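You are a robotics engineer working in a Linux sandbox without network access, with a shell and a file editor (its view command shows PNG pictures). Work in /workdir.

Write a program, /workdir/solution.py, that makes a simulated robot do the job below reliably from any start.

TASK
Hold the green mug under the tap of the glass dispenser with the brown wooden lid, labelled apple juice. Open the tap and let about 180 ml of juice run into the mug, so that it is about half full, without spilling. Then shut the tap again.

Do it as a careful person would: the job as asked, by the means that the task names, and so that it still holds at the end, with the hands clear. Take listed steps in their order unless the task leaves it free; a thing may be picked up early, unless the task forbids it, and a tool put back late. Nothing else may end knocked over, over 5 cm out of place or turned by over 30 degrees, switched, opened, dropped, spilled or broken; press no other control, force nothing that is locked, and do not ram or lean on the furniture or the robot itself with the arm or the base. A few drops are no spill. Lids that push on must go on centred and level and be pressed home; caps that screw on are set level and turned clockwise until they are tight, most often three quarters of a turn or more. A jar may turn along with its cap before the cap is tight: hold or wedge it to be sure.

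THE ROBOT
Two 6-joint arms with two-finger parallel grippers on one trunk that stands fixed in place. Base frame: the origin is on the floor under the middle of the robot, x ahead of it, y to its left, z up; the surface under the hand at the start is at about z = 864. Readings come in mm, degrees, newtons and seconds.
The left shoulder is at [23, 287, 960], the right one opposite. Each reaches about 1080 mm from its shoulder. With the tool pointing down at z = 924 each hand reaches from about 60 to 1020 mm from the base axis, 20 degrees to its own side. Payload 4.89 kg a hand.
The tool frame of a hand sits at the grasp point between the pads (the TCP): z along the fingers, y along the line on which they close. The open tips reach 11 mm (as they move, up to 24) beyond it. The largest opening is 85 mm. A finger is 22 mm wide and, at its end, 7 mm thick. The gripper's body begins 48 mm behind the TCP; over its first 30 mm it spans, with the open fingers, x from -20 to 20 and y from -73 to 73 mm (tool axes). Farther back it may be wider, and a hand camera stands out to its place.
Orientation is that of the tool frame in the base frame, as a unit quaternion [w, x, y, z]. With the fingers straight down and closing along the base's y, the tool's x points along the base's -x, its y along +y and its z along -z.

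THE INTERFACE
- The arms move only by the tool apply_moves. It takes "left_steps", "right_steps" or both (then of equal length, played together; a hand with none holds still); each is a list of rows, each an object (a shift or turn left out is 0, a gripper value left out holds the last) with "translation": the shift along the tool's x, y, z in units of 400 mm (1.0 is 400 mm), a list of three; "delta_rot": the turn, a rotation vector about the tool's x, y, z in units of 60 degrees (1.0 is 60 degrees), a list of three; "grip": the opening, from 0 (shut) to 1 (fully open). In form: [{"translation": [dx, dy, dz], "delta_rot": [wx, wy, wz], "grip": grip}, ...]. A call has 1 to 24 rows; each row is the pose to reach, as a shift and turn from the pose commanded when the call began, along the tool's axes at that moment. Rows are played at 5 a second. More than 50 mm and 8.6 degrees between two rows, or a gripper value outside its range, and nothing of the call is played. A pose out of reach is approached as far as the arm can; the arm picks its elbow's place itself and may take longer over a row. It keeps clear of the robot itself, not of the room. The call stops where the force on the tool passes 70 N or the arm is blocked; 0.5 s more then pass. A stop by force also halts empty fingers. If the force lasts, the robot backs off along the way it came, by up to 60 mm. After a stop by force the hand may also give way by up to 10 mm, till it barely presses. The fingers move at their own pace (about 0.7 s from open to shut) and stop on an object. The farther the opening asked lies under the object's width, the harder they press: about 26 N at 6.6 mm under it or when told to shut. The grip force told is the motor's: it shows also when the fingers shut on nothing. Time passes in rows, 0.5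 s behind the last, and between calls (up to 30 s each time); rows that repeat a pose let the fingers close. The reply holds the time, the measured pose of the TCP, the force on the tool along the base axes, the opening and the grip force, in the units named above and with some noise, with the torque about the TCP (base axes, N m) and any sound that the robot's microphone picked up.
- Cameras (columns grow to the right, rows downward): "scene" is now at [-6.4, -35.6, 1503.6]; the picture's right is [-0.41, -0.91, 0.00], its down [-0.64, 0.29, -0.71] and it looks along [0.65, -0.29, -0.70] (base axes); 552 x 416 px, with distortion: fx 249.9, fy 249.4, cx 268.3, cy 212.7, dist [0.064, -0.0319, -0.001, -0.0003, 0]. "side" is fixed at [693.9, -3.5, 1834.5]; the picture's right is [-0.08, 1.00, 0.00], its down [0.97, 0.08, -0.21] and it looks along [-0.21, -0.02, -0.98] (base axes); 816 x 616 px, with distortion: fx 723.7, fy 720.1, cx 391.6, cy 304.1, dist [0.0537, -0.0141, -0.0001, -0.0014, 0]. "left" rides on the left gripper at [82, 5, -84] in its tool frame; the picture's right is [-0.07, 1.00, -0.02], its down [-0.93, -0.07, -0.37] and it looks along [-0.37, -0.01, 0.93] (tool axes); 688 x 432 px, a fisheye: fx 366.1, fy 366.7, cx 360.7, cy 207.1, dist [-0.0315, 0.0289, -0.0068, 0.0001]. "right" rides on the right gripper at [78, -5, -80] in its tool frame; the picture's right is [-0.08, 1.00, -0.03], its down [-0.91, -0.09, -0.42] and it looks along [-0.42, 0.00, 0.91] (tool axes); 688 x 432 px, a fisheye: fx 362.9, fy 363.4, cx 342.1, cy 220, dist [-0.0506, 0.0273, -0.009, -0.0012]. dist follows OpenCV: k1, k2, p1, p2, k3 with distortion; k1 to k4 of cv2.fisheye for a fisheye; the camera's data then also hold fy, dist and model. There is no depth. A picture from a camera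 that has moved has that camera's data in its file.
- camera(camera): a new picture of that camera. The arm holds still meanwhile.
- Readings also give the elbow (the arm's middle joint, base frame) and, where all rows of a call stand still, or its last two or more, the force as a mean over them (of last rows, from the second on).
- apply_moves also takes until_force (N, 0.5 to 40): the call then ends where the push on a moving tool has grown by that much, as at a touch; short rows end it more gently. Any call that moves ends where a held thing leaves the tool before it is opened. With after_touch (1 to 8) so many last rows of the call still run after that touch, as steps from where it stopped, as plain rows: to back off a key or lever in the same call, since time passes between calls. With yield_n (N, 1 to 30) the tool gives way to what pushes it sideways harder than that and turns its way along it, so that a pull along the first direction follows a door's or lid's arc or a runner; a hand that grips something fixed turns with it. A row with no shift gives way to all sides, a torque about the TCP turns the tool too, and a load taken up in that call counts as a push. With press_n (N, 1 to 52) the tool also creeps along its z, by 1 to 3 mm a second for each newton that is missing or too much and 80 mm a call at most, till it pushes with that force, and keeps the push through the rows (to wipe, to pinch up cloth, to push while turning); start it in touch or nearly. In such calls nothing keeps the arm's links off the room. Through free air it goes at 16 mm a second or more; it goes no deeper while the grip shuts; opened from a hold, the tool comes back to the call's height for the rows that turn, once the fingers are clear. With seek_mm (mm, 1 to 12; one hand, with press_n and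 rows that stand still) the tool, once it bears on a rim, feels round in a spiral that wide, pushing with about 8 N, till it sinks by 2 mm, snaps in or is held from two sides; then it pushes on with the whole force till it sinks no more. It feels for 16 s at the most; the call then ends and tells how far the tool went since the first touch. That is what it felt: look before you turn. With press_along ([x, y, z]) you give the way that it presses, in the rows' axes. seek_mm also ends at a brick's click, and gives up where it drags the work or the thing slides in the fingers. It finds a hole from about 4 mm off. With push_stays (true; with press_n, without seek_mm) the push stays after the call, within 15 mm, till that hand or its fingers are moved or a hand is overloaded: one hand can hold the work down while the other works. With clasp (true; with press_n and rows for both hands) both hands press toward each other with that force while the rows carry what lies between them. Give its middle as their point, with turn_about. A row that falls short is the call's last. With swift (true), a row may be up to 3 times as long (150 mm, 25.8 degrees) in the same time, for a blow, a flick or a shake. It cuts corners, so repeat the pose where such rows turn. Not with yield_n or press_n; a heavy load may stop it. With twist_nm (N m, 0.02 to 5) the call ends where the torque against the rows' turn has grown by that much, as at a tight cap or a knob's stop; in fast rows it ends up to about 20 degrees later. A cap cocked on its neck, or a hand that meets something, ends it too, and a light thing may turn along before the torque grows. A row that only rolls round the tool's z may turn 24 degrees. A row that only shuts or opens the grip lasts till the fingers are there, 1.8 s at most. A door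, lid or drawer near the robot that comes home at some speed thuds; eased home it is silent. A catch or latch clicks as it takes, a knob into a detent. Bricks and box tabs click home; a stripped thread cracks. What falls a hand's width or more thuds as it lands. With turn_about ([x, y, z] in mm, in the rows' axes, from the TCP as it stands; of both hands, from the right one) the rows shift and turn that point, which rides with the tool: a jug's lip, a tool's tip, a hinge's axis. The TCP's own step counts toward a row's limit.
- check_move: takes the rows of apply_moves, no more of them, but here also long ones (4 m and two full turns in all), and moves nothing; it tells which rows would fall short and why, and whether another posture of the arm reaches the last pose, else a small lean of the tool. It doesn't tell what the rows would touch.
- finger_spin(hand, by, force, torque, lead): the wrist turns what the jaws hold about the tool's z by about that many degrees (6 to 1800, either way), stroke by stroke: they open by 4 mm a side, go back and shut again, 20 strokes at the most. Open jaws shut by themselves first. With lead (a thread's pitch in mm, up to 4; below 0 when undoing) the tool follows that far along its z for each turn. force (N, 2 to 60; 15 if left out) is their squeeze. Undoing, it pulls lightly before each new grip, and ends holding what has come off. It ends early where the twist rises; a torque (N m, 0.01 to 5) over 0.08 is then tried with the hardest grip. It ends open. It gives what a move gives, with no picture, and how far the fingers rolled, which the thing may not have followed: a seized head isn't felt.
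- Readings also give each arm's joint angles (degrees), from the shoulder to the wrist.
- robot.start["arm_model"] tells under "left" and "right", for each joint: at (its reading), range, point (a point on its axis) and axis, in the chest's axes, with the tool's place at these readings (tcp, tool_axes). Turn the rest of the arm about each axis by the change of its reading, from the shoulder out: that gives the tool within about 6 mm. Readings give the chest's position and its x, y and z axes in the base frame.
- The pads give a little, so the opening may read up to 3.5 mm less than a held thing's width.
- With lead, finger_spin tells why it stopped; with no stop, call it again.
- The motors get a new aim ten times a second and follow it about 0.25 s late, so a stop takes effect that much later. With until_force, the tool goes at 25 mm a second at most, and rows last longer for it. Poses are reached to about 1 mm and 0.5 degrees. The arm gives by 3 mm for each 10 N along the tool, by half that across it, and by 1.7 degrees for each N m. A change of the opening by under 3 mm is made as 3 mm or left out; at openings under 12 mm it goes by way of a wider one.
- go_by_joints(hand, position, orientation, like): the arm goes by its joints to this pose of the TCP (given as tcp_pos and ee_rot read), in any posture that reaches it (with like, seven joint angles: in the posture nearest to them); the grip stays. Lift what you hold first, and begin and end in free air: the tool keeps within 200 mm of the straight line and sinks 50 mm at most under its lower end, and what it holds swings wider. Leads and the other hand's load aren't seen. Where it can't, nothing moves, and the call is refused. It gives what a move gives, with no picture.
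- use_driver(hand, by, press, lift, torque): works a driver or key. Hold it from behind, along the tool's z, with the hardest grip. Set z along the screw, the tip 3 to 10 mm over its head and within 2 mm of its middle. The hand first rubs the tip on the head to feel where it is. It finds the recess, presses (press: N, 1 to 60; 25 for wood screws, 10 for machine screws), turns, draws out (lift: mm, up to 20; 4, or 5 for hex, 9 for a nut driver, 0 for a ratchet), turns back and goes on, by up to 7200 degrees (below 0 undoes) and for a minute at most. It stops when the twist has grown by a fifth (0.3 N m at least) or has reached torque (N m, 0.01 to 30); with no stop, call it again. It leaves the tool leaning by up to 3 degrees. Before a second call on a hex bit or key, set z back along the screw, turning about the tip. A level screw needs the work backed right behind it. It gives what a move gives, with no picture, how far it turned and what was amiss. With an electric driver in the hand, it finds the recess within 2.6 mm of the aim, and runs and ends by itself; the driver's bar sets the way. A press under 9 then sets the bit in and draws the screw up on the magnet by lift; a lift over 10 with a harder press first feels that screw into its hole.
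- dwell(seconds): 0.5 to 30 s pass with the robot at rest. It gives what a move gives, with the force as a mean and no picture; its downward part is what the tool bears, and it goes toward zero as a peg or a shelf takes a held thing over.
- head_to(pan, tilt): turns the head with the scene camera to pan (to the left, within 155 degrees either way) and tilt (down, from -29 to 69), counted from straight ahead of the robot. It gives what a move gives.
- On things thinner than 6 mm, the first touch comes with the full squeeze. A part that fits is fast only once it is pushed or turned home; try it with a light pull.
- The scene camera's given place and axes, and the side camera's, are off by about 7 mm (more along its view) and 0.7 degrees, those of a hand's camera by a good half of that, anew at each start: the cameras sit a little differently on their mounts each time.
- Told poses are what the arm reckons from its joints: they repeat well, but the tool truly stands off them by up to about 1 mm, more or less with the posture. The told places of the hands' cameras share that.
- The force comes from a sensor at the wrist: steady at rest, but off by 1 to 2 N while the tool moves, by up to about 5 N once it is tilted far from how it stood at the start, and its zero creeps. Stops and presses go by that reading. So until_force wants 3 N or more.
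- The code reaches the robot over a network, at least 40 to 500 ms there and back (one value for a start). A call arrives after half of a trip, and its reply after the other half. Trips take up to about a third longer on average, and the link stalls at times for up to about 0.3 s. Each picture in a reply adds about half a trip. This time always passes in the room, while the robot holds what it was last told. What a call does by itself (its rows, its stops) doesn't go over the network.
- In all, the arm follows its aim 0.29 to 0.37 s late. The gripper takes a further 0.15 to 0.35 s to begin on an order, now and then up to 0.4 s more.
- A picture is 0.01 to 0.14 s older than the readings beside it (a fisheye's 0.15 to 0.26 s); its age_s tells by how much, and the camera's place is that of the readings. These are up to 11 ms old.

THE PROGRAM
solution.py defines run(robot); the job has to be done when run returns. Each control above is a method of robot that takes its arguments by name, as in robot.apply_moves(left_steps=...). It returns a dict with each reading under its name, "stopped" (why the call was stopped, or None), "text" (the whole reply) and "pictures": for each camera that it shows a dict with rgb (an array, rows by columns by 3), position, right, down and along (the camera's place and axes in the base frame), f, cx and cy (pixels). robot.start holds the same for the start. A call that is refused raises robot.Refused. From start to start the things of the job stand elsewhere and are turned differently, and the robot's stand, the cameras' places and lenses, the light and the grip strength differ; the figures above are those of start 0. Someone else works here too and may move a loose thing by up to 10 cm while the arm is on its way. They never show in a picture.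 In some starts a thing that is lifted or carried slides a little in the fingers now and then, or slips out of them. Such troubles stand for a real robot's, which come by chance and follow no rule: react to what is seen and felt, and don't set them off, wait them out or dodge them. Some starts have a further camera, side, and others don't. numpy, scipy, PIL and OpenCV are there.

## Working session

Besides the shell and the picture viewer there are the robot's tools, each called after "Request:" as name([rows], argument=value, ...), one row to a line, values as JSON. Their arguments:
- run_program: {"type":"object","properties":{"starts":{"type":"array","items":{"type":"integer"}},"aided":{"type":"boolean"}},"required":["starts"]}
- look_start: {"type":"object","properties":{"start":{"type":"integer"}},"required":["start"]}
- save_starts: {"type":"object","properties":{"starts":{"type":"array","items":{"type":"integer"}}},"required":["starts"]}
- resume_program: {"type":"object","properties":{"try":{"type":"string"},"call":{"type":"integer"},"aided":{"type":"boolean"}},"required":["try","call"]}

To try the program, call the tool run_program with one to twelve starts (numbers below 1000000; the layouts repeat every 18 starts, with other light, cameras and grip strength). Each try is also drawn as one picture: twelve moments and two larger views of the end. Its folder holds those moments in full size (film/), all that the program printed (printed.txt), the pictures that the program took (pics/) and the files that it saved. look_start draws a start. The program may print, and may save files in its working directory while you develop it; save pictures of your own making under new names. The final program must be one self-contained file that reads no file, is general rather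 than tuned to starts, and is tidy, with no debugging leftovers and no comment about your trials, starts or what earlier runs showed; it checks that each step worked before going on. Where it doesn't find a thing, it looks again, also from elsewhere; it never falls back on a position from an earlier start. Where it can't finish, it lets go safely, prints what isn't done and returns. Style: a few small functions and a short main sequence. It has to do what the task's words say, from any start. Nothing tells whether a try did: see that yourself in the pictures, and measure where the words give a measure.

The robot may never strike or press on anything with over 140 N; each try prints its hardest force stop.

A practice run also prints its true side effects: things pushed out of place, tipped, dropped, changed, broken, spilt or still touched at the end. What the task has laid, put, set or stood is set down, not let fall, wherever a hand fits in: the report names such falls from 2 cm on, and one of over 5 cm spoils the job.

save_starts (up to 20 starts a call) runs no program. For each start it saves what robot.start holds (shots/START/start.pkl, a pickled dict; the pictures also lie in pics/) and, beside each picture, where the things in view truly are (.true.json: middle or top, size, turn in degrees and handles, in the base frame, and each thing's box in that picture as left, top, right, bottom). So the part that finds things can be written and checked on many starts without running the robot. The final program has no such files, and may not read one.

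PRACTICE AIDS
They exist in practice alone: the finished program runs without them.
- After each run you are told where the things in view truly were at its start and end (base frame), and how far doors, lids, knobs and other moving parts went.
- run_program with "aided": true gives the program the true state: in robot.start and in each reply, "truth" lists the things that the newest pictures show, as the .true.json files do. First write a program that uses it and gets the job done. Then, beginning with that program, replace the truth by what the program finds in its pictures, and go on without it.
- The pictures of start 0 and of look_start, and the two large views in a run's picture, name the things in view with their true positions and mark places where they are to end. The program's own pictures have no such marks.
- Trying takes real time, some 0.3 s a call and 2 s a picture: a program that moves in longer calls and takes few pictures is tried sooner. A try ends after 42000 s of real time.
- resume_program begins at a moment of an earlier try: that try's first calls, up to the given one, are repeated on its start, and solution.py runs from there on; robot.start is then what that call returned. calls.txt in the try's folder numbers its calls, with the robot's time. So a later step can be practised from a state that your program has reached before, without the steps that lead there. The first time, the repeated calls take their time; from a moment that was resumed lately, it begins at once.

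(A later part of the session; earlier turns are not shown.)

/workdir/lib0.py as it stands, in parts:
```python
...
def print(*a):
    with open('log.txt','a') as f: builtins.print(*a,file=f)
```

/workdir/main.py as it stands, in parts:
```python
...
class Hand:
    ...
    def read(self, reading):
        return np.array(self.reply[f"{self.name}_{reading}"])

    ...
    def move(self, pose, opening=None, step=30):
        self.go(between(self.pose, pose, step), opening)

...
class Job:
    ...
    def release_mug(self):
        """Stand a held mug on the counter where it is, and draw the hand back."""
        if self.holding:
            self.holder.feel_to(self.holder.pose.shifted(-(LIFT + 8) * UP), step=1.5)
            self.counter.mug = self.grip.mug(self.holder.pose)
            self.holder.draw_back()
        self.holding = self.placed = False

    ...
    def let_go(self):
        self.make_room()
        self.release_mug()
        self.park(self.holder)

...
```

```bash
cd /workdir && sed -n 430,850p main.py
```

```text
        plans.append((10 * strain(side, pose, obstacles) + (askew / 150) ** 2 - pitch / 200, pose))
    return cheapest(plans)[1]


def plan_righting(side, fallen, place, obstacles):
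    """The cost and the poses of a swing that stands a fallen mug up at the place; a cost of 1 is too tight."""
    plans, point = [], fallen[:3] + (MUG_HEIGHT / 2 - BY_BODY.depth) * heading(fallen[3]) + 3 * UP
    bow = line(point, place - BY_BODY.depth * UP, 39) + np.outer(24 * np.sin(np.linspace(0, np.pi, 40)), UP)
    ahead = bearing(point - SHOULDERS[side]) + 15 * side
    for lean, askew in product((GRASP_PITCH, -30, -15), range(-120, 121, 30)):
        twist = wrapped(fallen[3] + 180 * (lean < 0) - ahead)
        swing = list(map(aimed, bow, ahead + np.linspace(twist, askew, 40), np.linspace(90 + lean, lean % 180, 40)))
        poses = swing[::8] + [swing[end].backed(distance) for end, distance in product((0, -1), (0, 45, 90))]
        awkwardness = (twist / 155) ** 10 + abs(askew - twist) / 1000 + 2 / abs(lean)
        plans.append((max(strain(side, pose, obstacles) for pose in poses) + awkwardness, swing))
    return cheapest(plans)


def plan_way(side, start, end, obstacles, grip=None):
    """The poses of a way that is bent once if that keeps it clearer; a mug in the grip is carried at one height."""
    step = 15 if grip else 30
    straight = between(start, end, step)
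    detours = [distance * heading(yaw) + rise * UP
               for distance, yaw, rise in product((40, 90), range(0, 360, 45), [0] if grip else [0, 60])]
    bends = [straight[len(straight) // 2].shifted(detour) for detour in detours]
    ways = [straight] + [between(start, bend, step) + between(bend, end, step) for bend in bends]

    def cost(pose):
        carrying = crowding(balls(grip.mug(pose) - 56 * UP, 74), obstacles) if grip else 0
        return 0.1 + strain(side, pose, obstacles) + carrying

    return cheapest((sum(map(cost, way)), way) for way in ways)[1]


# ---------------------------------------------------------------- moving

class Hand:
    def __init__(self, robot, side):
        self.robot, self.side, self.name = robot, side, "left" if side > 0 else "right"
        self.reply = robot.start
        self.pose, self.parking = self.measured_pose(), aimed([380, 320 * side, 1320], -20 * side, 62)
        self.finger_views = [View(robot.start["pictures"][self.name], *self.pose)]

    def read(self, reading):
        return np.array(self.reply[f"{self.name}_{reading}"])

    def measured_pose(self):
        return Pose(self.read("tcp_pos"), Rotation.from_quat(np.roll(self.read("ee_rot"), -1)).as_matrix())

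    def row(self, pose, opening):
        turn = Rotation.from_matrix(self.pose.axes.T @ pose.axes).as_rotvec(degrees=True)
        row = {"translation": ((pose.position - self.pose.position) @ self.pose.axes / 400).tolist(),
               "delta_rot": (turn / 60).tolist()}
        return row if opening is None else {**row, "grip": opening / 85}

    def follow(self, poses, opening=None, **options):
        """Go through the poses, and tell whether the last was reached."""
        for first in range(0, len(poses), 24):
            part = poses[first:first + 24]
            steps = {f"{self.name}_steps": [self.row(pose, opening) for pose in part]}
            self.reply, self.pose = self.robot.apply_moves(**steps, **options), part[-1]
            if self.reply["stopped"] or norm(self.read("tcp_pos") - self.pose.position) > 10:
                self.pose = self.measured_pose()
                return False
        return True

    def go(self, poses, opening=None):
        if not self.follow(poses, opening):
            raise Trouble(f"the {self.name} arm did not get through ({self.reply['stopped']})")

    def move(self, pose, opening=None, step=30):
        self.go(between(self.pose, pose, step), opening)

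    def feel_to(self, pose, step=10):
        """Go slowly, and tell whether the pose was reached without a touch."""
        return self.follow(between(self.pose, pose, step), until_force=5)

    def grip(self, opening):
        self.follow([self.pose] * 2, opening)
        return self.read("gripper_width")

    def draw_back(self, opening=85, distance=80):
        """Let go, go back along the fingers and open them fully."""
        self.grip(opening)
        self.follow(between(self.pose, self.pose.backed(distance), 15))
        self.grip(85)

    def rise(self):
        """Go straight up, clear of whatever the fingers hang in or behind, then back and aside."""
        (x, y, _), (near, _, high) = self.pose.position, self.parking.position
        stops = [self.pose, *(Pose(np.array([ahead, y, high]), self.pose.axes) for ahead in (x, min(x, near)))]
        self.follow([pose for a, b in zip(stops, stops[1:] + [self.parking]) for pose in between(a, b, 25)])
        self.look()

    def load(self):
        self.reply = self.robot.dwell(seconds=0.5)
        return -self.read("mean force")[2]

    def look(self):
        """A view from the open hand, with the camera's place corrected by how the fingers appear in it."""
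        self.reply = self.robot.dwell(seconds=0.5)
        self.pose = self.measured_pose()
        view = View(self.robot.camera(camera=self.name)["pictures"][self.name])
        self.finger_views.append(View(view.picture, *self.pose))
        view.eye += self.pose.axes @ fit(finger_outline, self.finger_views[-4:], [0, 0, 0], 14)[0]
        return view


# ---------------------------------------------------------------- the job

class Counter:
    """Where the things on the counter stand."""

    def __init__(self, view):
        self.across = fit(partial(edge_outline, COUNTER_HEIGHT), [view], [0, 400], [70, 350])[0][0]
        top = grid([750, 0, COUNTER_HEIGHT], (550, 800), 8)
        lids = likely_places(lid_outline, view, top + (PIVOT_HEIGHT + LID_UP) * UP)
        fits = [fit(dispenser_outline, [view], [*(lid - LID_UP * UP), self.across], [50, 30, 15, 80]) for lid in lids]
        self.dispenser, dispenser_match = max(fits, key=lambda found: found[1])
        mugs = search(mug_outline, view, top + MUG_HEIGHT * UP, [30, 30, 20])
        _, self.mug, mug_match = cheapest((norm(mug - self.dispenser[:3]) / 3000 - greenness(view, mug) / 5 - quality,
                                           mug, quality) for mug, quality in mugs)
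        self.handle, _ = scan(partial(handle_outline, self.mug), [view], -180, 180)
        beside = [*(self.dispenser[:3] + 310 * heading(self.across + 90)), self.across]
        self.to_water_filter = fit(stand_outline, [view], beside, [110, 110, 3, 70])[0] - self.dispenser
        self.glassware = [balls(line(foot + radius * UP, foot + (height - 0.7 * radius) * UP, 2), 1.3 * radius)
                          for radius, height in (GLASS, JUG)
                          for foot, quality in search(partial(glass_outline, radius, height), view, top, 10)
                          if quality > 0.6 and norm((foot - self.mug)[:2]) > MUG_RADIUS + radius]
        self.found = mug_match > 0.45 and dispenser_match > 0.45

    def obstacles(self):
        return np.vstack([dispenser_balls(self.dispenser, 140, 0), rack_balls(self.dispenser, self.across),
                          dispenser_balls(self.dispenser + self.to_water_filter, 190, 28), *self.glassware])

    def measure_dispenser(self, views, spread):
        dispenser, quality = fit(stand_outline, views, self.dispenser, spread)
        if quality < 0.35:
            raise Trouble("the dispenser was not seen where it was expected")
        self.dispenser = dispenser

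    def near_mug(self, height, reach, step):
        return grid([*self.mug[:2], self.dispenser[2] - PIVOT_HEIGHT + height], (reach, reach), step)

    def find_mug(self, views):
        """Look for the mug round where it last stood, and tell whether it was found upright."""
        mug, quality = search(mug_outline, views[-1], self.near_mug(MUG_HEIGHT, 280, 4), [12, 12, 3])[0]
        fallen = [*(mug - (MUG_HEIGHT - MUG_RADIUS) * UP), 0]
        _, fallen_match = fit(fallen_outline, views[-1:], fallen, [60, 60, 3, 100])
        found = quality > max(0.38, fallen_match - 0.04)
        if found:
            self.mug, self.handle = mug, scan(partial(handle_outline, mug), views, -180, 180)[0]
        return found

    def fallen_mugs(self, view):
        """The two ways round in which the mug may lie, if this view shows it on its side."""
        places = [[*middle, yaw] for middle in self.near_mug(MUG_RADIUS, 240, 10) for yaw in range(0, 180, 15)]
        fallen, quality = search(fallen_outline, view, np.array(places), [15, 15, 3, 15])[0]
        return [fallen, fallen + [0, 0, 0, 180]] if quality > 0.55 else []

    def confirm_mug(self, overview, close_view):
        """Measure the mug in both views, and tell whether it still stands in the second as it did in the first."""
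        self.mug, _ = fit(mug_outline, [overview, close_view], self.mug, 5)
        handle, quality = scan(partial(handle_outline, self.mug), [close_view], -180, 180)
        turned = quality > 0.45 and abs(wrapped(handle - self.handle)) > 25
        return match(mug_outline, [close_view], self.mug) > 0.2 and not turned


class Job:
    def __init__(self, robot):
        self.robot, self.hands = robot, {side: Hand(robot, side) for side in (LEFT, RIGHT)}
        self.opener, self.holder = self.hands.values()
        self.holding = self.placed = self.tap_open = False
        self.amount = self.time_open = 0

    def head_views(self):
        for pan, tilt in ((0, 40), (25, 32), (-25, 32), (0, 55)):
            self.robot.head_to(pan=pan, tilt=tilt)
            yield View(self.robot.camera(camera="scene")["pictures"]["scene"])

    def survey(self):
        for view in self.head_views():
            self.counter = Counter(view)
            if self.counter.found:
                return
        raise Trouble("the upright mug and the juice dispenser were not both found")

    def obstacles(self, hand):
        other_arm, _ = arm_balls(-hand.side, self.hands[-hand.side].pose)
        return np.vstack([self.counter.obstacles(), other_arm, balls(self.counter.mug - 40 * UP, 55)])

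    def way(self, hand, pose):
        there = norm(pose.position - hand.pose.position) < 8
        return [] if there else plan_way(hand.side, hand.pose, pose, self.obstacles(hand))

    def look_from(self, hand, pose):
        hand.go(self.way(hand, pose))
        return hand.look()

    def take_stance(self):
        """Share the work out between the hands, and plan the next carry of the mug."""
        dispenser, scene = self.counter.dispenser, (self.counter.mug, self.counter.handle, self.counter.obstacles())
        (side, grip, *hold), (opener, *self.pinch) = plan_stance(dispenser, *scene)
        goal = grip.under_spout(dispenser, *hold)
        side, self.grip, self.grasp, self.end = plan_carry(side, grip, goal, *scene)
        self.holder, self.opener, self.last_carry = self.hands[side], self.hands[opener], self.end is goal

    def at_lever(self, angle=0):
        return on_lever(self.counter.dispenser, *self.pinch, angle)

    def inspect_dispenser(self):
        """Measure the dispenser from two places close by."""
        self.take_stance()
        views = []
        for distance, spread in ((130, [45, 45, 30, 12]), (0, [12, 12, 10, 5])):
            pose = before_lever(self.counter.dispenser, *self.pinch)
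            views.append(self.look_from(self.opener, pose.shifted(-distance * heading(pose.yaw))))
            self.counter.measure_dispenser(views, spread)

    def swing_upright(self, swing):
        hand, self.grip = self.holder, BY_BODY
        grasp, lifted = swing[0], [pose.shifted(LIFT * UP) for pose in swing]
        hand.move(grasp.backed(80))
        hand.feel_to(grasp)
        self.holding = norm(hand.pose.position - grasp.position) < 7 and BY_BODY.holds(hand.grip(BY_BODY.width - 9))
        if not self.holding:
            hand.draw_back()
        elif not hand.follow(lifted) and BY_BODY.holds(hand.read("gripper_width")):
            hand.move(lifted[0])
        self.release_mug()

    def stand_mug_up(self):
        """If the mug is seen lying on its side, take it at its mouth and stand it up."""
        self.let_go()
        counter, obstacles = self.counter, self.counter.obstacles()
        for fallen in counter.fallen_mugs(next(self.head_views())):
            inward = heading(bearing(on_dispenser(counter.dispenser, 2 * SPOUT_OUT) - fallen[:3]))
            counter.mug = place = fallen[:3] + 30 * inward + (MUG_HEIGHT - MUG_RADIUS) * UP
            cost, swing, side = cheapest((*plan_righting(side, fallen, place, obstacles), side) for side in SHOULDERS)
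            if cost < 1:
                self.holder = self.hands[side]
                view = self.look_from(self.make_room(), swing[0].backed(130))
                fallen, _ = fit(fallen_outline, [view], fallen, [25, 25, 3, 10])
                fallen, quality = fit(mouth_outline, [view], fallen, [6, 6, 2, 1])
                if quality > 0.32:
                    return self.swing_upright(plan_righting(side, fallen, place, obstacles)[1])

    def approach_mug(self):
        """Bring the open hand before the mug, wherever that stands now, and give the pose that grasps it."""
        counter, views = self.counter, []
        for higher in np.outer([0, 25, 50, 10, 35], UP):
            hand = self.make_room()
            overview = self.look_from(hand, plan_overview(hand.side, counter.mug + higher, self.obstacles(hand)))
            if counter.find_mug([*views, overview]):
                self.take_stance()
                views = [self.look_from(self.make_room(), self.grasp.backed(80).shifted(higher))]
                if counter.confirm_mug(overview, *views):
                    return self.grip.on(counter.mug, self.grasp.yaw)
            else:
                self.stand_mug_up()
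        raise Trouble("the mug was not seen standing where it was expected")

    def fetch_mug(self):
        """Take the mug and carry it; tell whether it still hangs in the fingers, clear of the counter, at the end."""
        grasp, hand, grip = self.approach_mug(), self.holder, self.grip
        hand.grip(min(85, grip.width + 34))
        self.holding = hand.feel_to(grasp) and grip.holds(hand.grip(grip.width - 9))
        if not self.holding or not hand.follow(between(grasp, grasp.shifted(LIFT * UP), 6)):
            return False
        arrived = hand.follow(plan_way(hand.side, hand.pose, self.end, self.counter.obstacles(), grip), until_force=6)
        clear = arrived and hand.feel_to(self.end.shifted(-6 * UP), step=1.5) and hand.follow([self.end])
        self.counter.mug = grip.mug(hand.pose)
        return clear and grip.holds(hand.read("gripper_width"))

    def place_mug(self):
        """Bring the mug toward the spout. It stays held there, unless only one hand can reach that far."""
        self.release_mug()
        placed = self.fetch_mug() and self.last_carry
        if not self.holding:
            self.holder.draw_back()
        elif not placed or self.holder is self.opener:
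            self.release_mug()
        self.placed = placed

    def release_mug(self):
        """Stand a held mug on the counter where it is, and draw the hand back."""
        if self.holding:
            self.holder.feel_to(self.holder.pose.shifted(-(LIFT + 8) * UP), step=1.5)
            self.counter.mug = self.grip.mug(self.holder.pose)
            self.holder.draw_back()
        self.holding = self.placed = False

    def park(self, hand):
        hand.follow(self.way(hand, hand.parking), opening=85)

    def make_room(self):
        """Park the other hand, and give the one that handles the mug."""
        self.park(self.hands[-self.holder.side])
        return self.holder

    def let_go(self):
        self.make_room()
        self.release_mug()
        self.park(self.holder)

    def look_at_tap(self):
        """See whether the mug is under the spout and how much it holds; give the lever's angle."""
        counter = self.counter
        view = self.look_from(self.opener, before_lever(counter.dispenser, *self.pinch))
        self.weight = self.holder.load()
        counter.measure_dispenser([view], [20, 20, 0.5, 6])
        mug, quality = fit(rim_outline, [view], counter.mug, [25, 25, 0.5])
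        self.placed &= quality > 0.28 and norm((mug - on_dispenser(counter.dispenser, SPOUT_OUT))[:2]) < 27
        depth, quality = scan(partial(juice_outline, mug), [view], 12, 68)
        seen = (MUG_DEPTH - depth) * ML_PER_MM
        if quality > 0.33 and 0.5 * self.amount < seen < 1.3 * FULL_FLOW * self.time_open:
            self.amount = seen
        return scan(partial(lever_outline, counter.dispenser), [view], -15, 30)[0]

    def let_run(self, amount):
        """Wait with the tap open for the amount to run, and give the flow and how long it ran.

        The growing weight of a held mug tells the flow. If it drops or stops growing, the mug has slipped.
        """
        opened, flow = self.opener.reply["clock"] - TAP_LAG, FULL_FLOW
        times, weights = [TAP_LAG], [self.weight]
        while (rest := amount / max(flow, FULL_FLOW) - times[-1]) > 2:
            weights.append(self.holder.load())
            times.append(self.holder.reply["clock"] - opened)
            if self.holding:
                growth = np.polyfit(times[1:], weights[1:], 1)[0] * ML_PER_NEWTON if len(times) > 6 else flow
                self.placed = growth > 1.5 and weights[-1] > weights[-2] - 1
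                if not self.placed:
                    return FULL_FLOW, times[-1]
                flow = growth
        time.sleep(max(rest, 0))
        return flow, times[-1] + max(rest, 0)

    def work_tap(self, amount, ajar=0):
        """Pinch the lever, let the amount run, and press the lever home."""
        hand = self.opener
        hand.move(self.at_lever(ajar).backed(40), opening=42, step=12)
        pinched = hand.feel_to(self.at_lever(ajar)) and 13 < hand.grip(9) < 23
        self.tap_open = True
        try:
            if pinched and amount and hand.follow(between(hand.pose, self.at_lever(TAP_ANGLE))):
                flow, seconds = self.let_run(amount)
                self.amount += flow * seconds
                self.time_open += seconds
        finally:
            if pinched:
                hand.follow(between(hand.pose, self.at_lever()) + between(self.at_lever(), self.at_lever(-5), 1.5))
            hand.draw_back(opening=42, distance=70)
        if not pinched:
            raise Trouble("the tap's lever could not be taken")

    def see_tap_shut(self):
        """See that a lever that has been worked stands as it did before, and press it again if it does not."""
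        for _ in range(3 if self.tap_open else 0):
            ajar = self.look_at_tap() - self.shut_angle
            self.tap_open = ajar > 2.2
            if not self.tap_open:
                break
            self.work_tap(0, ajar)
        if self.tap_open:
            raise Trouble("the tap does not shut")

    def fill_mug(self):
        for _ in range(10):
            self.see_tap_shut()
            missing = PORTION - self.amount
            if missing < TOLERANCE:
                return
            if not self.placed:
                self.place_mug()
            if self.placed:
                self.shut_angle = max(0, self.look_at_tap())
            if self.placed:
                self.work_tap(missing)
        raise Trouble("the mug did not get its portion")

    def shortcomings(self):
        """What is not as the task asks."""
        if not self.amount:
            yield "no juice is in the mug"
        else:
            if abs(self.amount - PORTION) > 2 * TOLERANCE:
                yield f"the mug holds about {self.amount:.0f} ml"
            if self.last_carry and self.holder is self.opener:
                yield "the mug stood under the tap instead of being held, as only one hand reaches there"
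            if not any(fit(mug_outline, [view], self.counter.mug, 30)[1] > 0.45 for view in self.head_views()):
                yield "the mug was not seen standing at the end"
        if self.tap_open:
            yield "the tap was not seen shut"


def run(robot):
    job = Job(robot)
    for hand in job.hands.values():
        hand.rise()
    for _ in range(3):
        try:
            job.survey()
            job.inspect_dispenser()
            job.fill_mug()
            break
        except (Trouble, robot.Refused) as trouble:
            print(f"Setback: {trouble}.")
        finally:
            job.let_go()
    undone = "; ".join(job.shortcomings())
    print(f"Not done: {undone}." if undone else f"Done: about {job.amount:.0f} ml are in the mug, the tap is shut.")
```

```bash
cd /workdir && cp main.py main_v6.py && python3 - <<'E'
s=open('main.py').read()
old="""            hand.move(lifted[0])
        self.release_mug()
"""
new="""            hand.move(lifted[0])
        self.let_go()
"""
assert s.count(old)==1
open('main.py','w').write(s.replace(old,new))
E
cat dev.py dev2.py rr.sh; cat main.py dev.py dev2.py > solution.py
```

```text
# ======== development harness
import builtins, pickle, sys
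np.set_printoptions(suppress=True, linewidth=200, precision=1)
def log(*a):
    with open('log.txt', 'a') as f: builtins.print(*a, file=f)
_fit, _run, _fits = fit, run, []
def fit(outline, views, guess, spread):
    return note(outline, views, *_fit(outline, views, guess, spread))
_scan = scan
def scan(outline, views, a, b):
    x, m = _scan(outline, views, a, b); note(outline, views, np.array([x]), m); return x, m
def note(outline, views, x, m):
    name = getattr(outline, 'func', outline).__name__[:-8]
    if name not in ('glass', 'edge') and (m > .4 or name not in ('mug', 'dispenser') or len(views) > 1):
        log(f'  fit{len(_fits)}', name, x, f'{m:.2f}', [round(float(match(outline, [v], x)[0]), 2) for v in views] if len(views) > 1 else '')
        v = views[-1]
        _fits.append((name, v.picture['_n'], [v.pixels(e[0]).reshape(-1, 2) for e in outline(np.array(x)[None, None], v.eye)], x, m, v.eye.copy()))
    return x, m
class Spy:
    def __init__(s, r): s.r, s.start, s.Refused, s.n = r, r.start, r.Refused, 0
    def __getattr__(s, k):
        def call(**kw):
            s.n += 1
            r = getattr(s.r, k)(**kw)
            if k == 'apply_moves':
                h = 'left' if 'left_steps' in kw else 'right'
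                log(s.n, r['clock'], h[0].upper(), len(kw[h + '_steps']), kw.get('until_force', ''), r[h + '_tcp_pos'], 'F', r[h + '_contact_force'], 'w', r[h + '_gripper_width'], r[h + '_grasp_force'], r['stopped'] or '', r.get('sound', ''))
            elif k == 'dwell':
                log(s.n, r['clock'], 'dwell', r['left_mean force'], r['right_mean force'])
            elif k == 'camera':
                for p in r['pictures'].values(): p['_n'] = s.n
                log(s.n, 'camera', kw['camera'])
            T = {t['name']: t for t in r.get('truth', [])}
            if k == 'camera' and 'mug' in T:
                m = T['mug']; log('   TRUE mug', np.array(m['centre']) - Rotation.from_euler('z', m['yaw'], degrees=True).apply([13, -4, 0]) + [0, 0, 45], (m['yaw'] - 35 + 180) % 360 - 180, m['tilt'])
            if 'juice dispenser tap' in T and (k == 'camera' or T['juice dispenser tap']['now'] != getattr(s, 'now', 0)):
                t = T['juice dispenser tap']; y = (bearing(np.array(t['axis'])) + 270) % 360 - 180; s.__dict__['now'] = t['now']
                log('   TRUE tap', np.array([*(t['pivot'] + 105 * heading(y)), y]), t['now'])
            return r
        return 0 if k == 'now' else call
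_ps = plan_stance
def plan_stance(*a):
    r = _ps(*a); log('  stance', (r[0][0], 'H' if r[0][1].out else 'B', *r[0][2:]), r[1]); return r
_pg = plan_carry
def plan_carry(*a):
    r = _pg(*a); log(f'  grasp yaw', f"{'L' if r[0] > 0 else 'R'}{'h' if r[1].out else ''}{r[2].yaw:.0f}" + ('' if r[3] is a[2] else f'>{r[3].yaw:.0f}')); return r
def run(robot):
    try: _run(Spy(robot))
    finally: pickle.dump(_fits, open('fits.pkl', 'wb'))
def _wrap(name):
    f = getattr(Job, name)
    def g(self, *a, **k):
        r = f(self, *a, **k); log('== ' + name, r if not isinstance(r, Pose) else '', f'amount {self.amount:.0f} flow - placed {self.placed}'); return r
    setattr(Job, name, g)
for _n in ('stand_mug_up', 'fetch_mug', 'look_at_tap', 'work_tap'): _wrap(_n)
_pr = plan_righting
def plan_righting(*a):
    r = _pr(*a); log('  righting', a[0], a[1], round(r[0], 2), 'z', r[1][0].axes[:, 2], '>', r[1][-1].axes[:, 2]); return r
_insp = Job.inspect_dispenser
def lay_down(self):
    _insp(self)
    if hasattr(self, 'laid'): return
    self.laid = True
    rng = np.random.default_rng(int(abs(self.robot.start['pictures']['scene']['rgb'].sum())) + 2)
    for _ in range(3):
        grasp, hand = self.approach_mug(), self.holder
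        if self.grip is not BY_BODY: return
        if hand.feel_to(grasp) and BY_BODY.holds(hand.grip(72)): break
        hand.draw_back()
    ob = self.counter.obstacles(); ahead = bearing(grasp.position - SHOULDERS[hand.side]) + 15 * hand.side
    y0 = ahead + wrapped(grasp.yaw - ahead); plans = []
    mid = grasp.position + 40 * heading(bearing(on_dispenser(self.counter.dispenser, 200) - grasp.position))
    for d in range(-150, 151, 10):
        p = mid + 24 * heading(ahead + d) + 36 * UP
        sw = list(map(aimed, line(grasp.position + 36 * UP, p, 39), *np.linspace([y0, 44], [ahead + d, 134], 40).T))
        low = sw[-1].shifted(-65 * UP)
        plans.append((max(strain(hand.side, q, ob) for q in sw[::4] + [low, low.backed(80)]) + 0.4 * rng.random() * 2, sw, low))
    c, sw, low = cheapest(plans); log('LAY', c, low.yaw + 180)
    hand.go(between(grasp, sw[0], 8) + sw); hand.feel_to(low.shifted(-8 * UP), 3); hand.draw_back(); self.park(hand)
    log('LAID')
Job.inspect_dispenser = lay_down
for d in "$@"; do echo ==== $d; grep "LAY" $d/log.txt; sed -n '/LAY/,/== fetch_mug True/p' $d/log.txt | grep "TRUE mug\|righting\|== st\|stopped\|mouth\| 8 5 \[" | uniq | cut -c1-135 | awk '/TRUE/{if($NF==l)next; l=$NF} {print}'; done
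```

Request:
run_program(starts=[411,7], aided=true)

```text
start 411: the program ran to its end; ended at 247 s after 129 calls; force stops 0; side effects: none; picture: runs/036_start411/film.png
truly, at the start (base frame, mm): mug middle [432.0, 150.0, 907.0], turned 6.0 degrees; juice dispenser lid middle [650.0, 304.0, 1233.0], turned -28.0 degrees; water filter tap middle [510.0, 570.0, 1069.0], turned to 0.0 degrees (shut 0.0, open 60.0); filter upper tank middle [617.0, 595.0, 1192.0], turned -77.0 degrees; juice dispenser middle [638.0, 280.0, 1041.0], turned -28.0 degrees; mini apricot jam middle [390.0, -63.0, 887.0], turned -67.0 degrees; mini cherry jam middle [363.0, 4.0, 887.0], turned -51.0 degrees; mini apricot jam middle [437.0, -45.0, 887.0], turned -85.0 degrees; granola dispenser crank middle [658.0, -76.0, 1055.0], turned to 0.0 degrees (shut 0.0, open 360.0); mini cherry jam middle [410.0, 22.0, 887.0], turned -50.0 degrees; juice dispenser tap middle [601.0, 211.0, 1069.0], turned to 0.0 degrees (shut 0.0, open 60.0); mini honey middle [414.0, -127.0, 887.0], turned -43.0 degrees; water filter middle [590.0, 589.0, 1001.0], turned -77.0 degrees; mini honey middle [463.0, -109.0, 887.0], turned -81.0 degrees; jam tray middle [437.0, -82.0, 871.0], turned -68.0 degrees; mini plum jam middle [443.0, -192.0, 887.0], turned -67.0 degrees
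truly, at the end (base frame, mm): mug middle [562.0, 181.0, 907.0], turned -147.0 degrees; juice dispenser lid middle [650.0, 300.0, 1233.0], turned -26.0 degrees; juice dispenser tap middle [600.0, 210.0, 1069.0], turned to 0.0 degrees (shut 0.0, open 60.0); corn flakes dispenser lid middle [748.0, -321.0, 1363.0], turned -87.0 degrees; juice dispenser middle [637.0, 279.0, 1041.0], turned -28.0 degrees; water filter tap middle [510.0, 570.0, 1069.0], turned to 0.0 degrees (shut 0.0, open 60.0); corn flakes dispenser crank middle [673.0, -326.0, 1055.0], turned to 0.0 degrees (shut 0.0, open 360.0); filter upper tank middle [617.0, 595.0, 1192.0], turned -77.0 degrees; juice glass middle [403.0, 369.0, 911.0], turned 150.0 degrees; granola dispenser lid middle [734.0, -72.0, 1363.0], turned -87.0 degrees; cereal bowl middle [452.0, -389.0, 892.0], turned -177.0 degrees; juice glass middle [398.0, 480.0, 911.0], turned -168.0 degrees
truly, parts that move: water filter tap turns from 0 (shut) to 60 (open) degrees: 0 at the start, 0 to 0 on the way, 0 at the end; granola dispenser crank turns from 0 (shut) to 360 (open) degrees: 0 at the start, 0 to 0 on the way, 0 at the end; juice dispenser tap turns from 0 (shut) to 60 (open) degrees: 0 at the start, 0 to 24.6 on the way, 0 at the end; corn flakes dispenser crank turns from 0 (shut) to 360 (open) degrees: 0 at the start, 0 to 0 on the way, 0 at the end; maple syrup pump slides from 0 (shut) to 13 (open) mm: -0 at the start, -0 to -0 on the way, -0 at the end
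Done: about 190 ml are in the mug, the tap is shut.

start 7: the program ran to its end; ended at 248 s after 117 calls; force stops 0; side effects: none; picture: runs/036_start7/film.png
truly, at the start (base frame, mm): mug middle [392.0, -83.0, 905.0], turned -112.0 degrees; filter upper tank middle [590.0, 297.0, 1189.0], turned -119.0 degrees; juice dispenser tap middle [595.0, 91.0, 1066.0], turned to 0.0 degrees (shut 0.0, open 60.0); water filter tap middle [494.0, 350.0, 1066.0], turned to 0.0 degrees (shut 0.0, open 60.0); juice dispenser lid middle [671.0, 19.0, 1231.0], turned -133.0 degrees; water filter middle [566.0, 310.0, 998.0], turned -119.0 degrees; juice dispenser middle [652.0, 37.0, 1038.0], turned -133.0 degrees; granola dispenser crank middle [698.0, -313.0, 1052.0], turned to 0.0 degrees (shut 0.0, open 360.0); juice glass middle [352.0, 172.0, 909.0], turned 127.0 degrees; mini cherry jam middle [432.0, -246.0, 885.0], turned -15.0 degrees; juice glass middle [371.0, 69.0, 909.0], turned -177.0 degrees; mini apricot jam middle [492.0, -285.0, 885.0], turned -50.0 degrees; mini cherry jam middle [404.0, -288.0, 885.0], turned -16.0 degrees; granola dispenser lid middle [773.0, -305.0, 1360.0], turned -83.0 degrees; mini apricot jam middle [464.0, -327.0, 885.0], turned -32.0 degrees; mini honey middle [550.0, -323.0, 885.0], turned -46.0 degrees
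truly, at the end (base frame, mm): mug middle [565.0, 79.0, 905.0], turned -83.0 degrees; filter upper tank middle [590.0, 297.0, 1189.0], turned -119.0 degrees; water filter tap middle [494.0, 350.0, 1066.0], turned to 0.0 degrees (shut 0.0, open 60.0); water filter middle [566.0, 310.0, 998.0], turned -119.0 degrees; granola dispenser lid middle [773.0, -305.0, 1360.0], turned -83.0 degrees; juice dispenser tap middle [596.0, 89.0, 1066.0], turned to 0.0 degrees (shut 0.0, open 60.0); granola dispenser crank middle [698.0, -313.0, 1052.0], turned to 0.0 degrees (shut 0.0, open 360.0); water jug middle [355.0, 467.0, 944.0], turned -133.0 degrees; juice dispenser lid middle [671.0, 13.0, 1231.0], turned -135.0 degrees; mini cherry jam middle [404.0, -288.0, 885.0], turned -16.0 degrees; mini apricot jam middle [464.0, -327.0, 885.0], turned -32.0 degrees; mini cherry jam middle [432.0, -246.0, 885.0], turned -15.0 degrees; juice glass middle [352.0, 172.0, 909.0], turned 127.0 degrees
truly, parts that move: juice dispenser tap turns from 0 (shut) to 60 (open) degrees: 0 at the start, 0 to 25.6 on the way, 0 at the end; water filter tap turns from 0 (shut) to 60 (open) degrees: 0 at the start, 0 to 0 on the way, 0 at the end; granola dispenser crank turns from 0 (shut) to 360 (open) degrees: 0 at the start, 0 to 0 on the way, 0 at the end; maple syrup pump slides from 0 (shut) to 13 (open) mm: -0 at the start, -0 to -0 on the way, -0 at the end; buffet top drawer slides from 0 (shut) to 380 (open) mm: 0 at the start, 0 to 0 on the way, 0 at the end
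Done: about 178 ml are in the mug, the tap is shut.
```

```bash
cd /workdir && bash rr.sh runs/036_start411 runs/036_start7 | head -40; cp main.py solution.py && awk 'length>120' solution.py; python3 -m pyflakes solution.py 2>&1 | head; python3 - <<'E'
import ast,re
s=open('/workdir/solution.py').read()
t=ast.parse(s)
names=set()
for n in ast.walk(t):
    if isinstance(n,(ast.FunctionDef,ast.ClassDef)): names.add(n.name)
for n in t.body:
    if isinstance(n,ast.Assign):
        for x in ast.walk(n.targets[0]):
            if isinstance(x,ast.Name): names.add(x.id)
print('unused:',[n for n in names if len(re.findall(r'\b'+n+r'\b',s))<2])
E
grep -n "open(" solution.py
```

```text
==== runs/036_start411
LAY 0.028801601499494317 208.34527631829673
32 74.7 L 24 5 [435.0, 134.0, 904.0] F [0.4, 1.6, -2.8] w 80.8 54.3 stopped in row 24 (left hand): the force on the tool changed by as 
   TRUE mug [444.8 139.7 954. ] 84.0 89
  righting 1 [454.1 149.2 900.   32.7] 5.32 z [-0.2 -0.1 -1. ] > [ 0.7  0.7 -0.3]
  righting -1 [454.1 149.2 900.   32.7] 8.26 z [-0.2 -0.1 -1. ] > [ 0.9 -0.3 -0.3]
  righting 1 [454.1 149.2 900.  212.7] 0.22 z [ 0.4  0.3 -0.9] > [ 0.3  0.8 -0.5]
  righting -1 [454.1 149.2 900.  212.7] 0.17 z [ 0.4  0.3 -0.9] > [ 0.6 -0.7 -0.5]
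  fit32 mouth [447.5 144.5 895.  211.6] 0.50 
  righting -1 [447.5 144.5 895.  211.6] 0.17 z [ 0.4  0.3 -0.9] > [ 0.6 -0.6 -0.5]
47 102.8 R 8 5 [427.3, 131.8, 898.0] F [0.4, 1.0, 0.2] w 85.3 0.0  
51 116.3 R 16 5 [478.9, 131.2, 934.1] F [0.6, -0.7, 0.1] w 81.3 45.1 stopped in row 10 (right hand): the force on the tool changed by a
== stand_mug_up None amount 0 flow - placed False
   TRUE mug [479.4 132.1 952. ] 171.0 0
==== runs/036_start7
LAY 0.03440695093852143 310.4348986098705
26 64.2 R 24 5 [436.7, -56.1, 899.9] F [-0.1, 0.7, -1.0] w 80.8 82.7 stopped in row 24 (right hand): the force on the tool changed by a
   TRUE mug [428.5 -45.7 951. ] -175.0 89
  righting 1 [416.  -45.7 896.  129.3] 67.72 z [ 0.3 -0.4 -0.9] > [-0.3  0.8 -0.5]
  righting -1 [416.  -45.7 896.  129.3] 67.68 z [ 0.3 -0.4 -0.9] > [-0.5  0.7 -0.5]
  righting 1 [416.  -45.7 896.  309.3] 3.63 z [-0.3  0.4 -0.9] > [ 0.5  0.7 -0.5]
  righting -1 [416.  -45.7 896.  309.3] 0.29 z [-0.4  0.5 -0.7] > [-0.3  0.6 -0.7]
  fit26 mouth [424.6 -42.5 891.2 312.2] 0.52 
  righting -1 [424.6 -42.5 891.2 312.2] 0.29 z [-0.5  0.5 -0.7] > [-0.3  0.6 -0.7]
41 95.7 R 8 5 [441.0, -60.3, 894.3] F [0.4, 0.3, 0.7] w 85.3 0.0  
45 111.1 R 16 5 [425.3, -17.2, 929.4] F [0.5, 1.5, -2.4] w 81.3 82.9 stopped in row 10 (right hand): the force on the tool changed by a
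== stand_mug_up None amount 0 flow - placed False
   TRUE mug [425.5 -19.8 950. ] -23.0 0
python3.13: No module named pyflakes
unused: []
```

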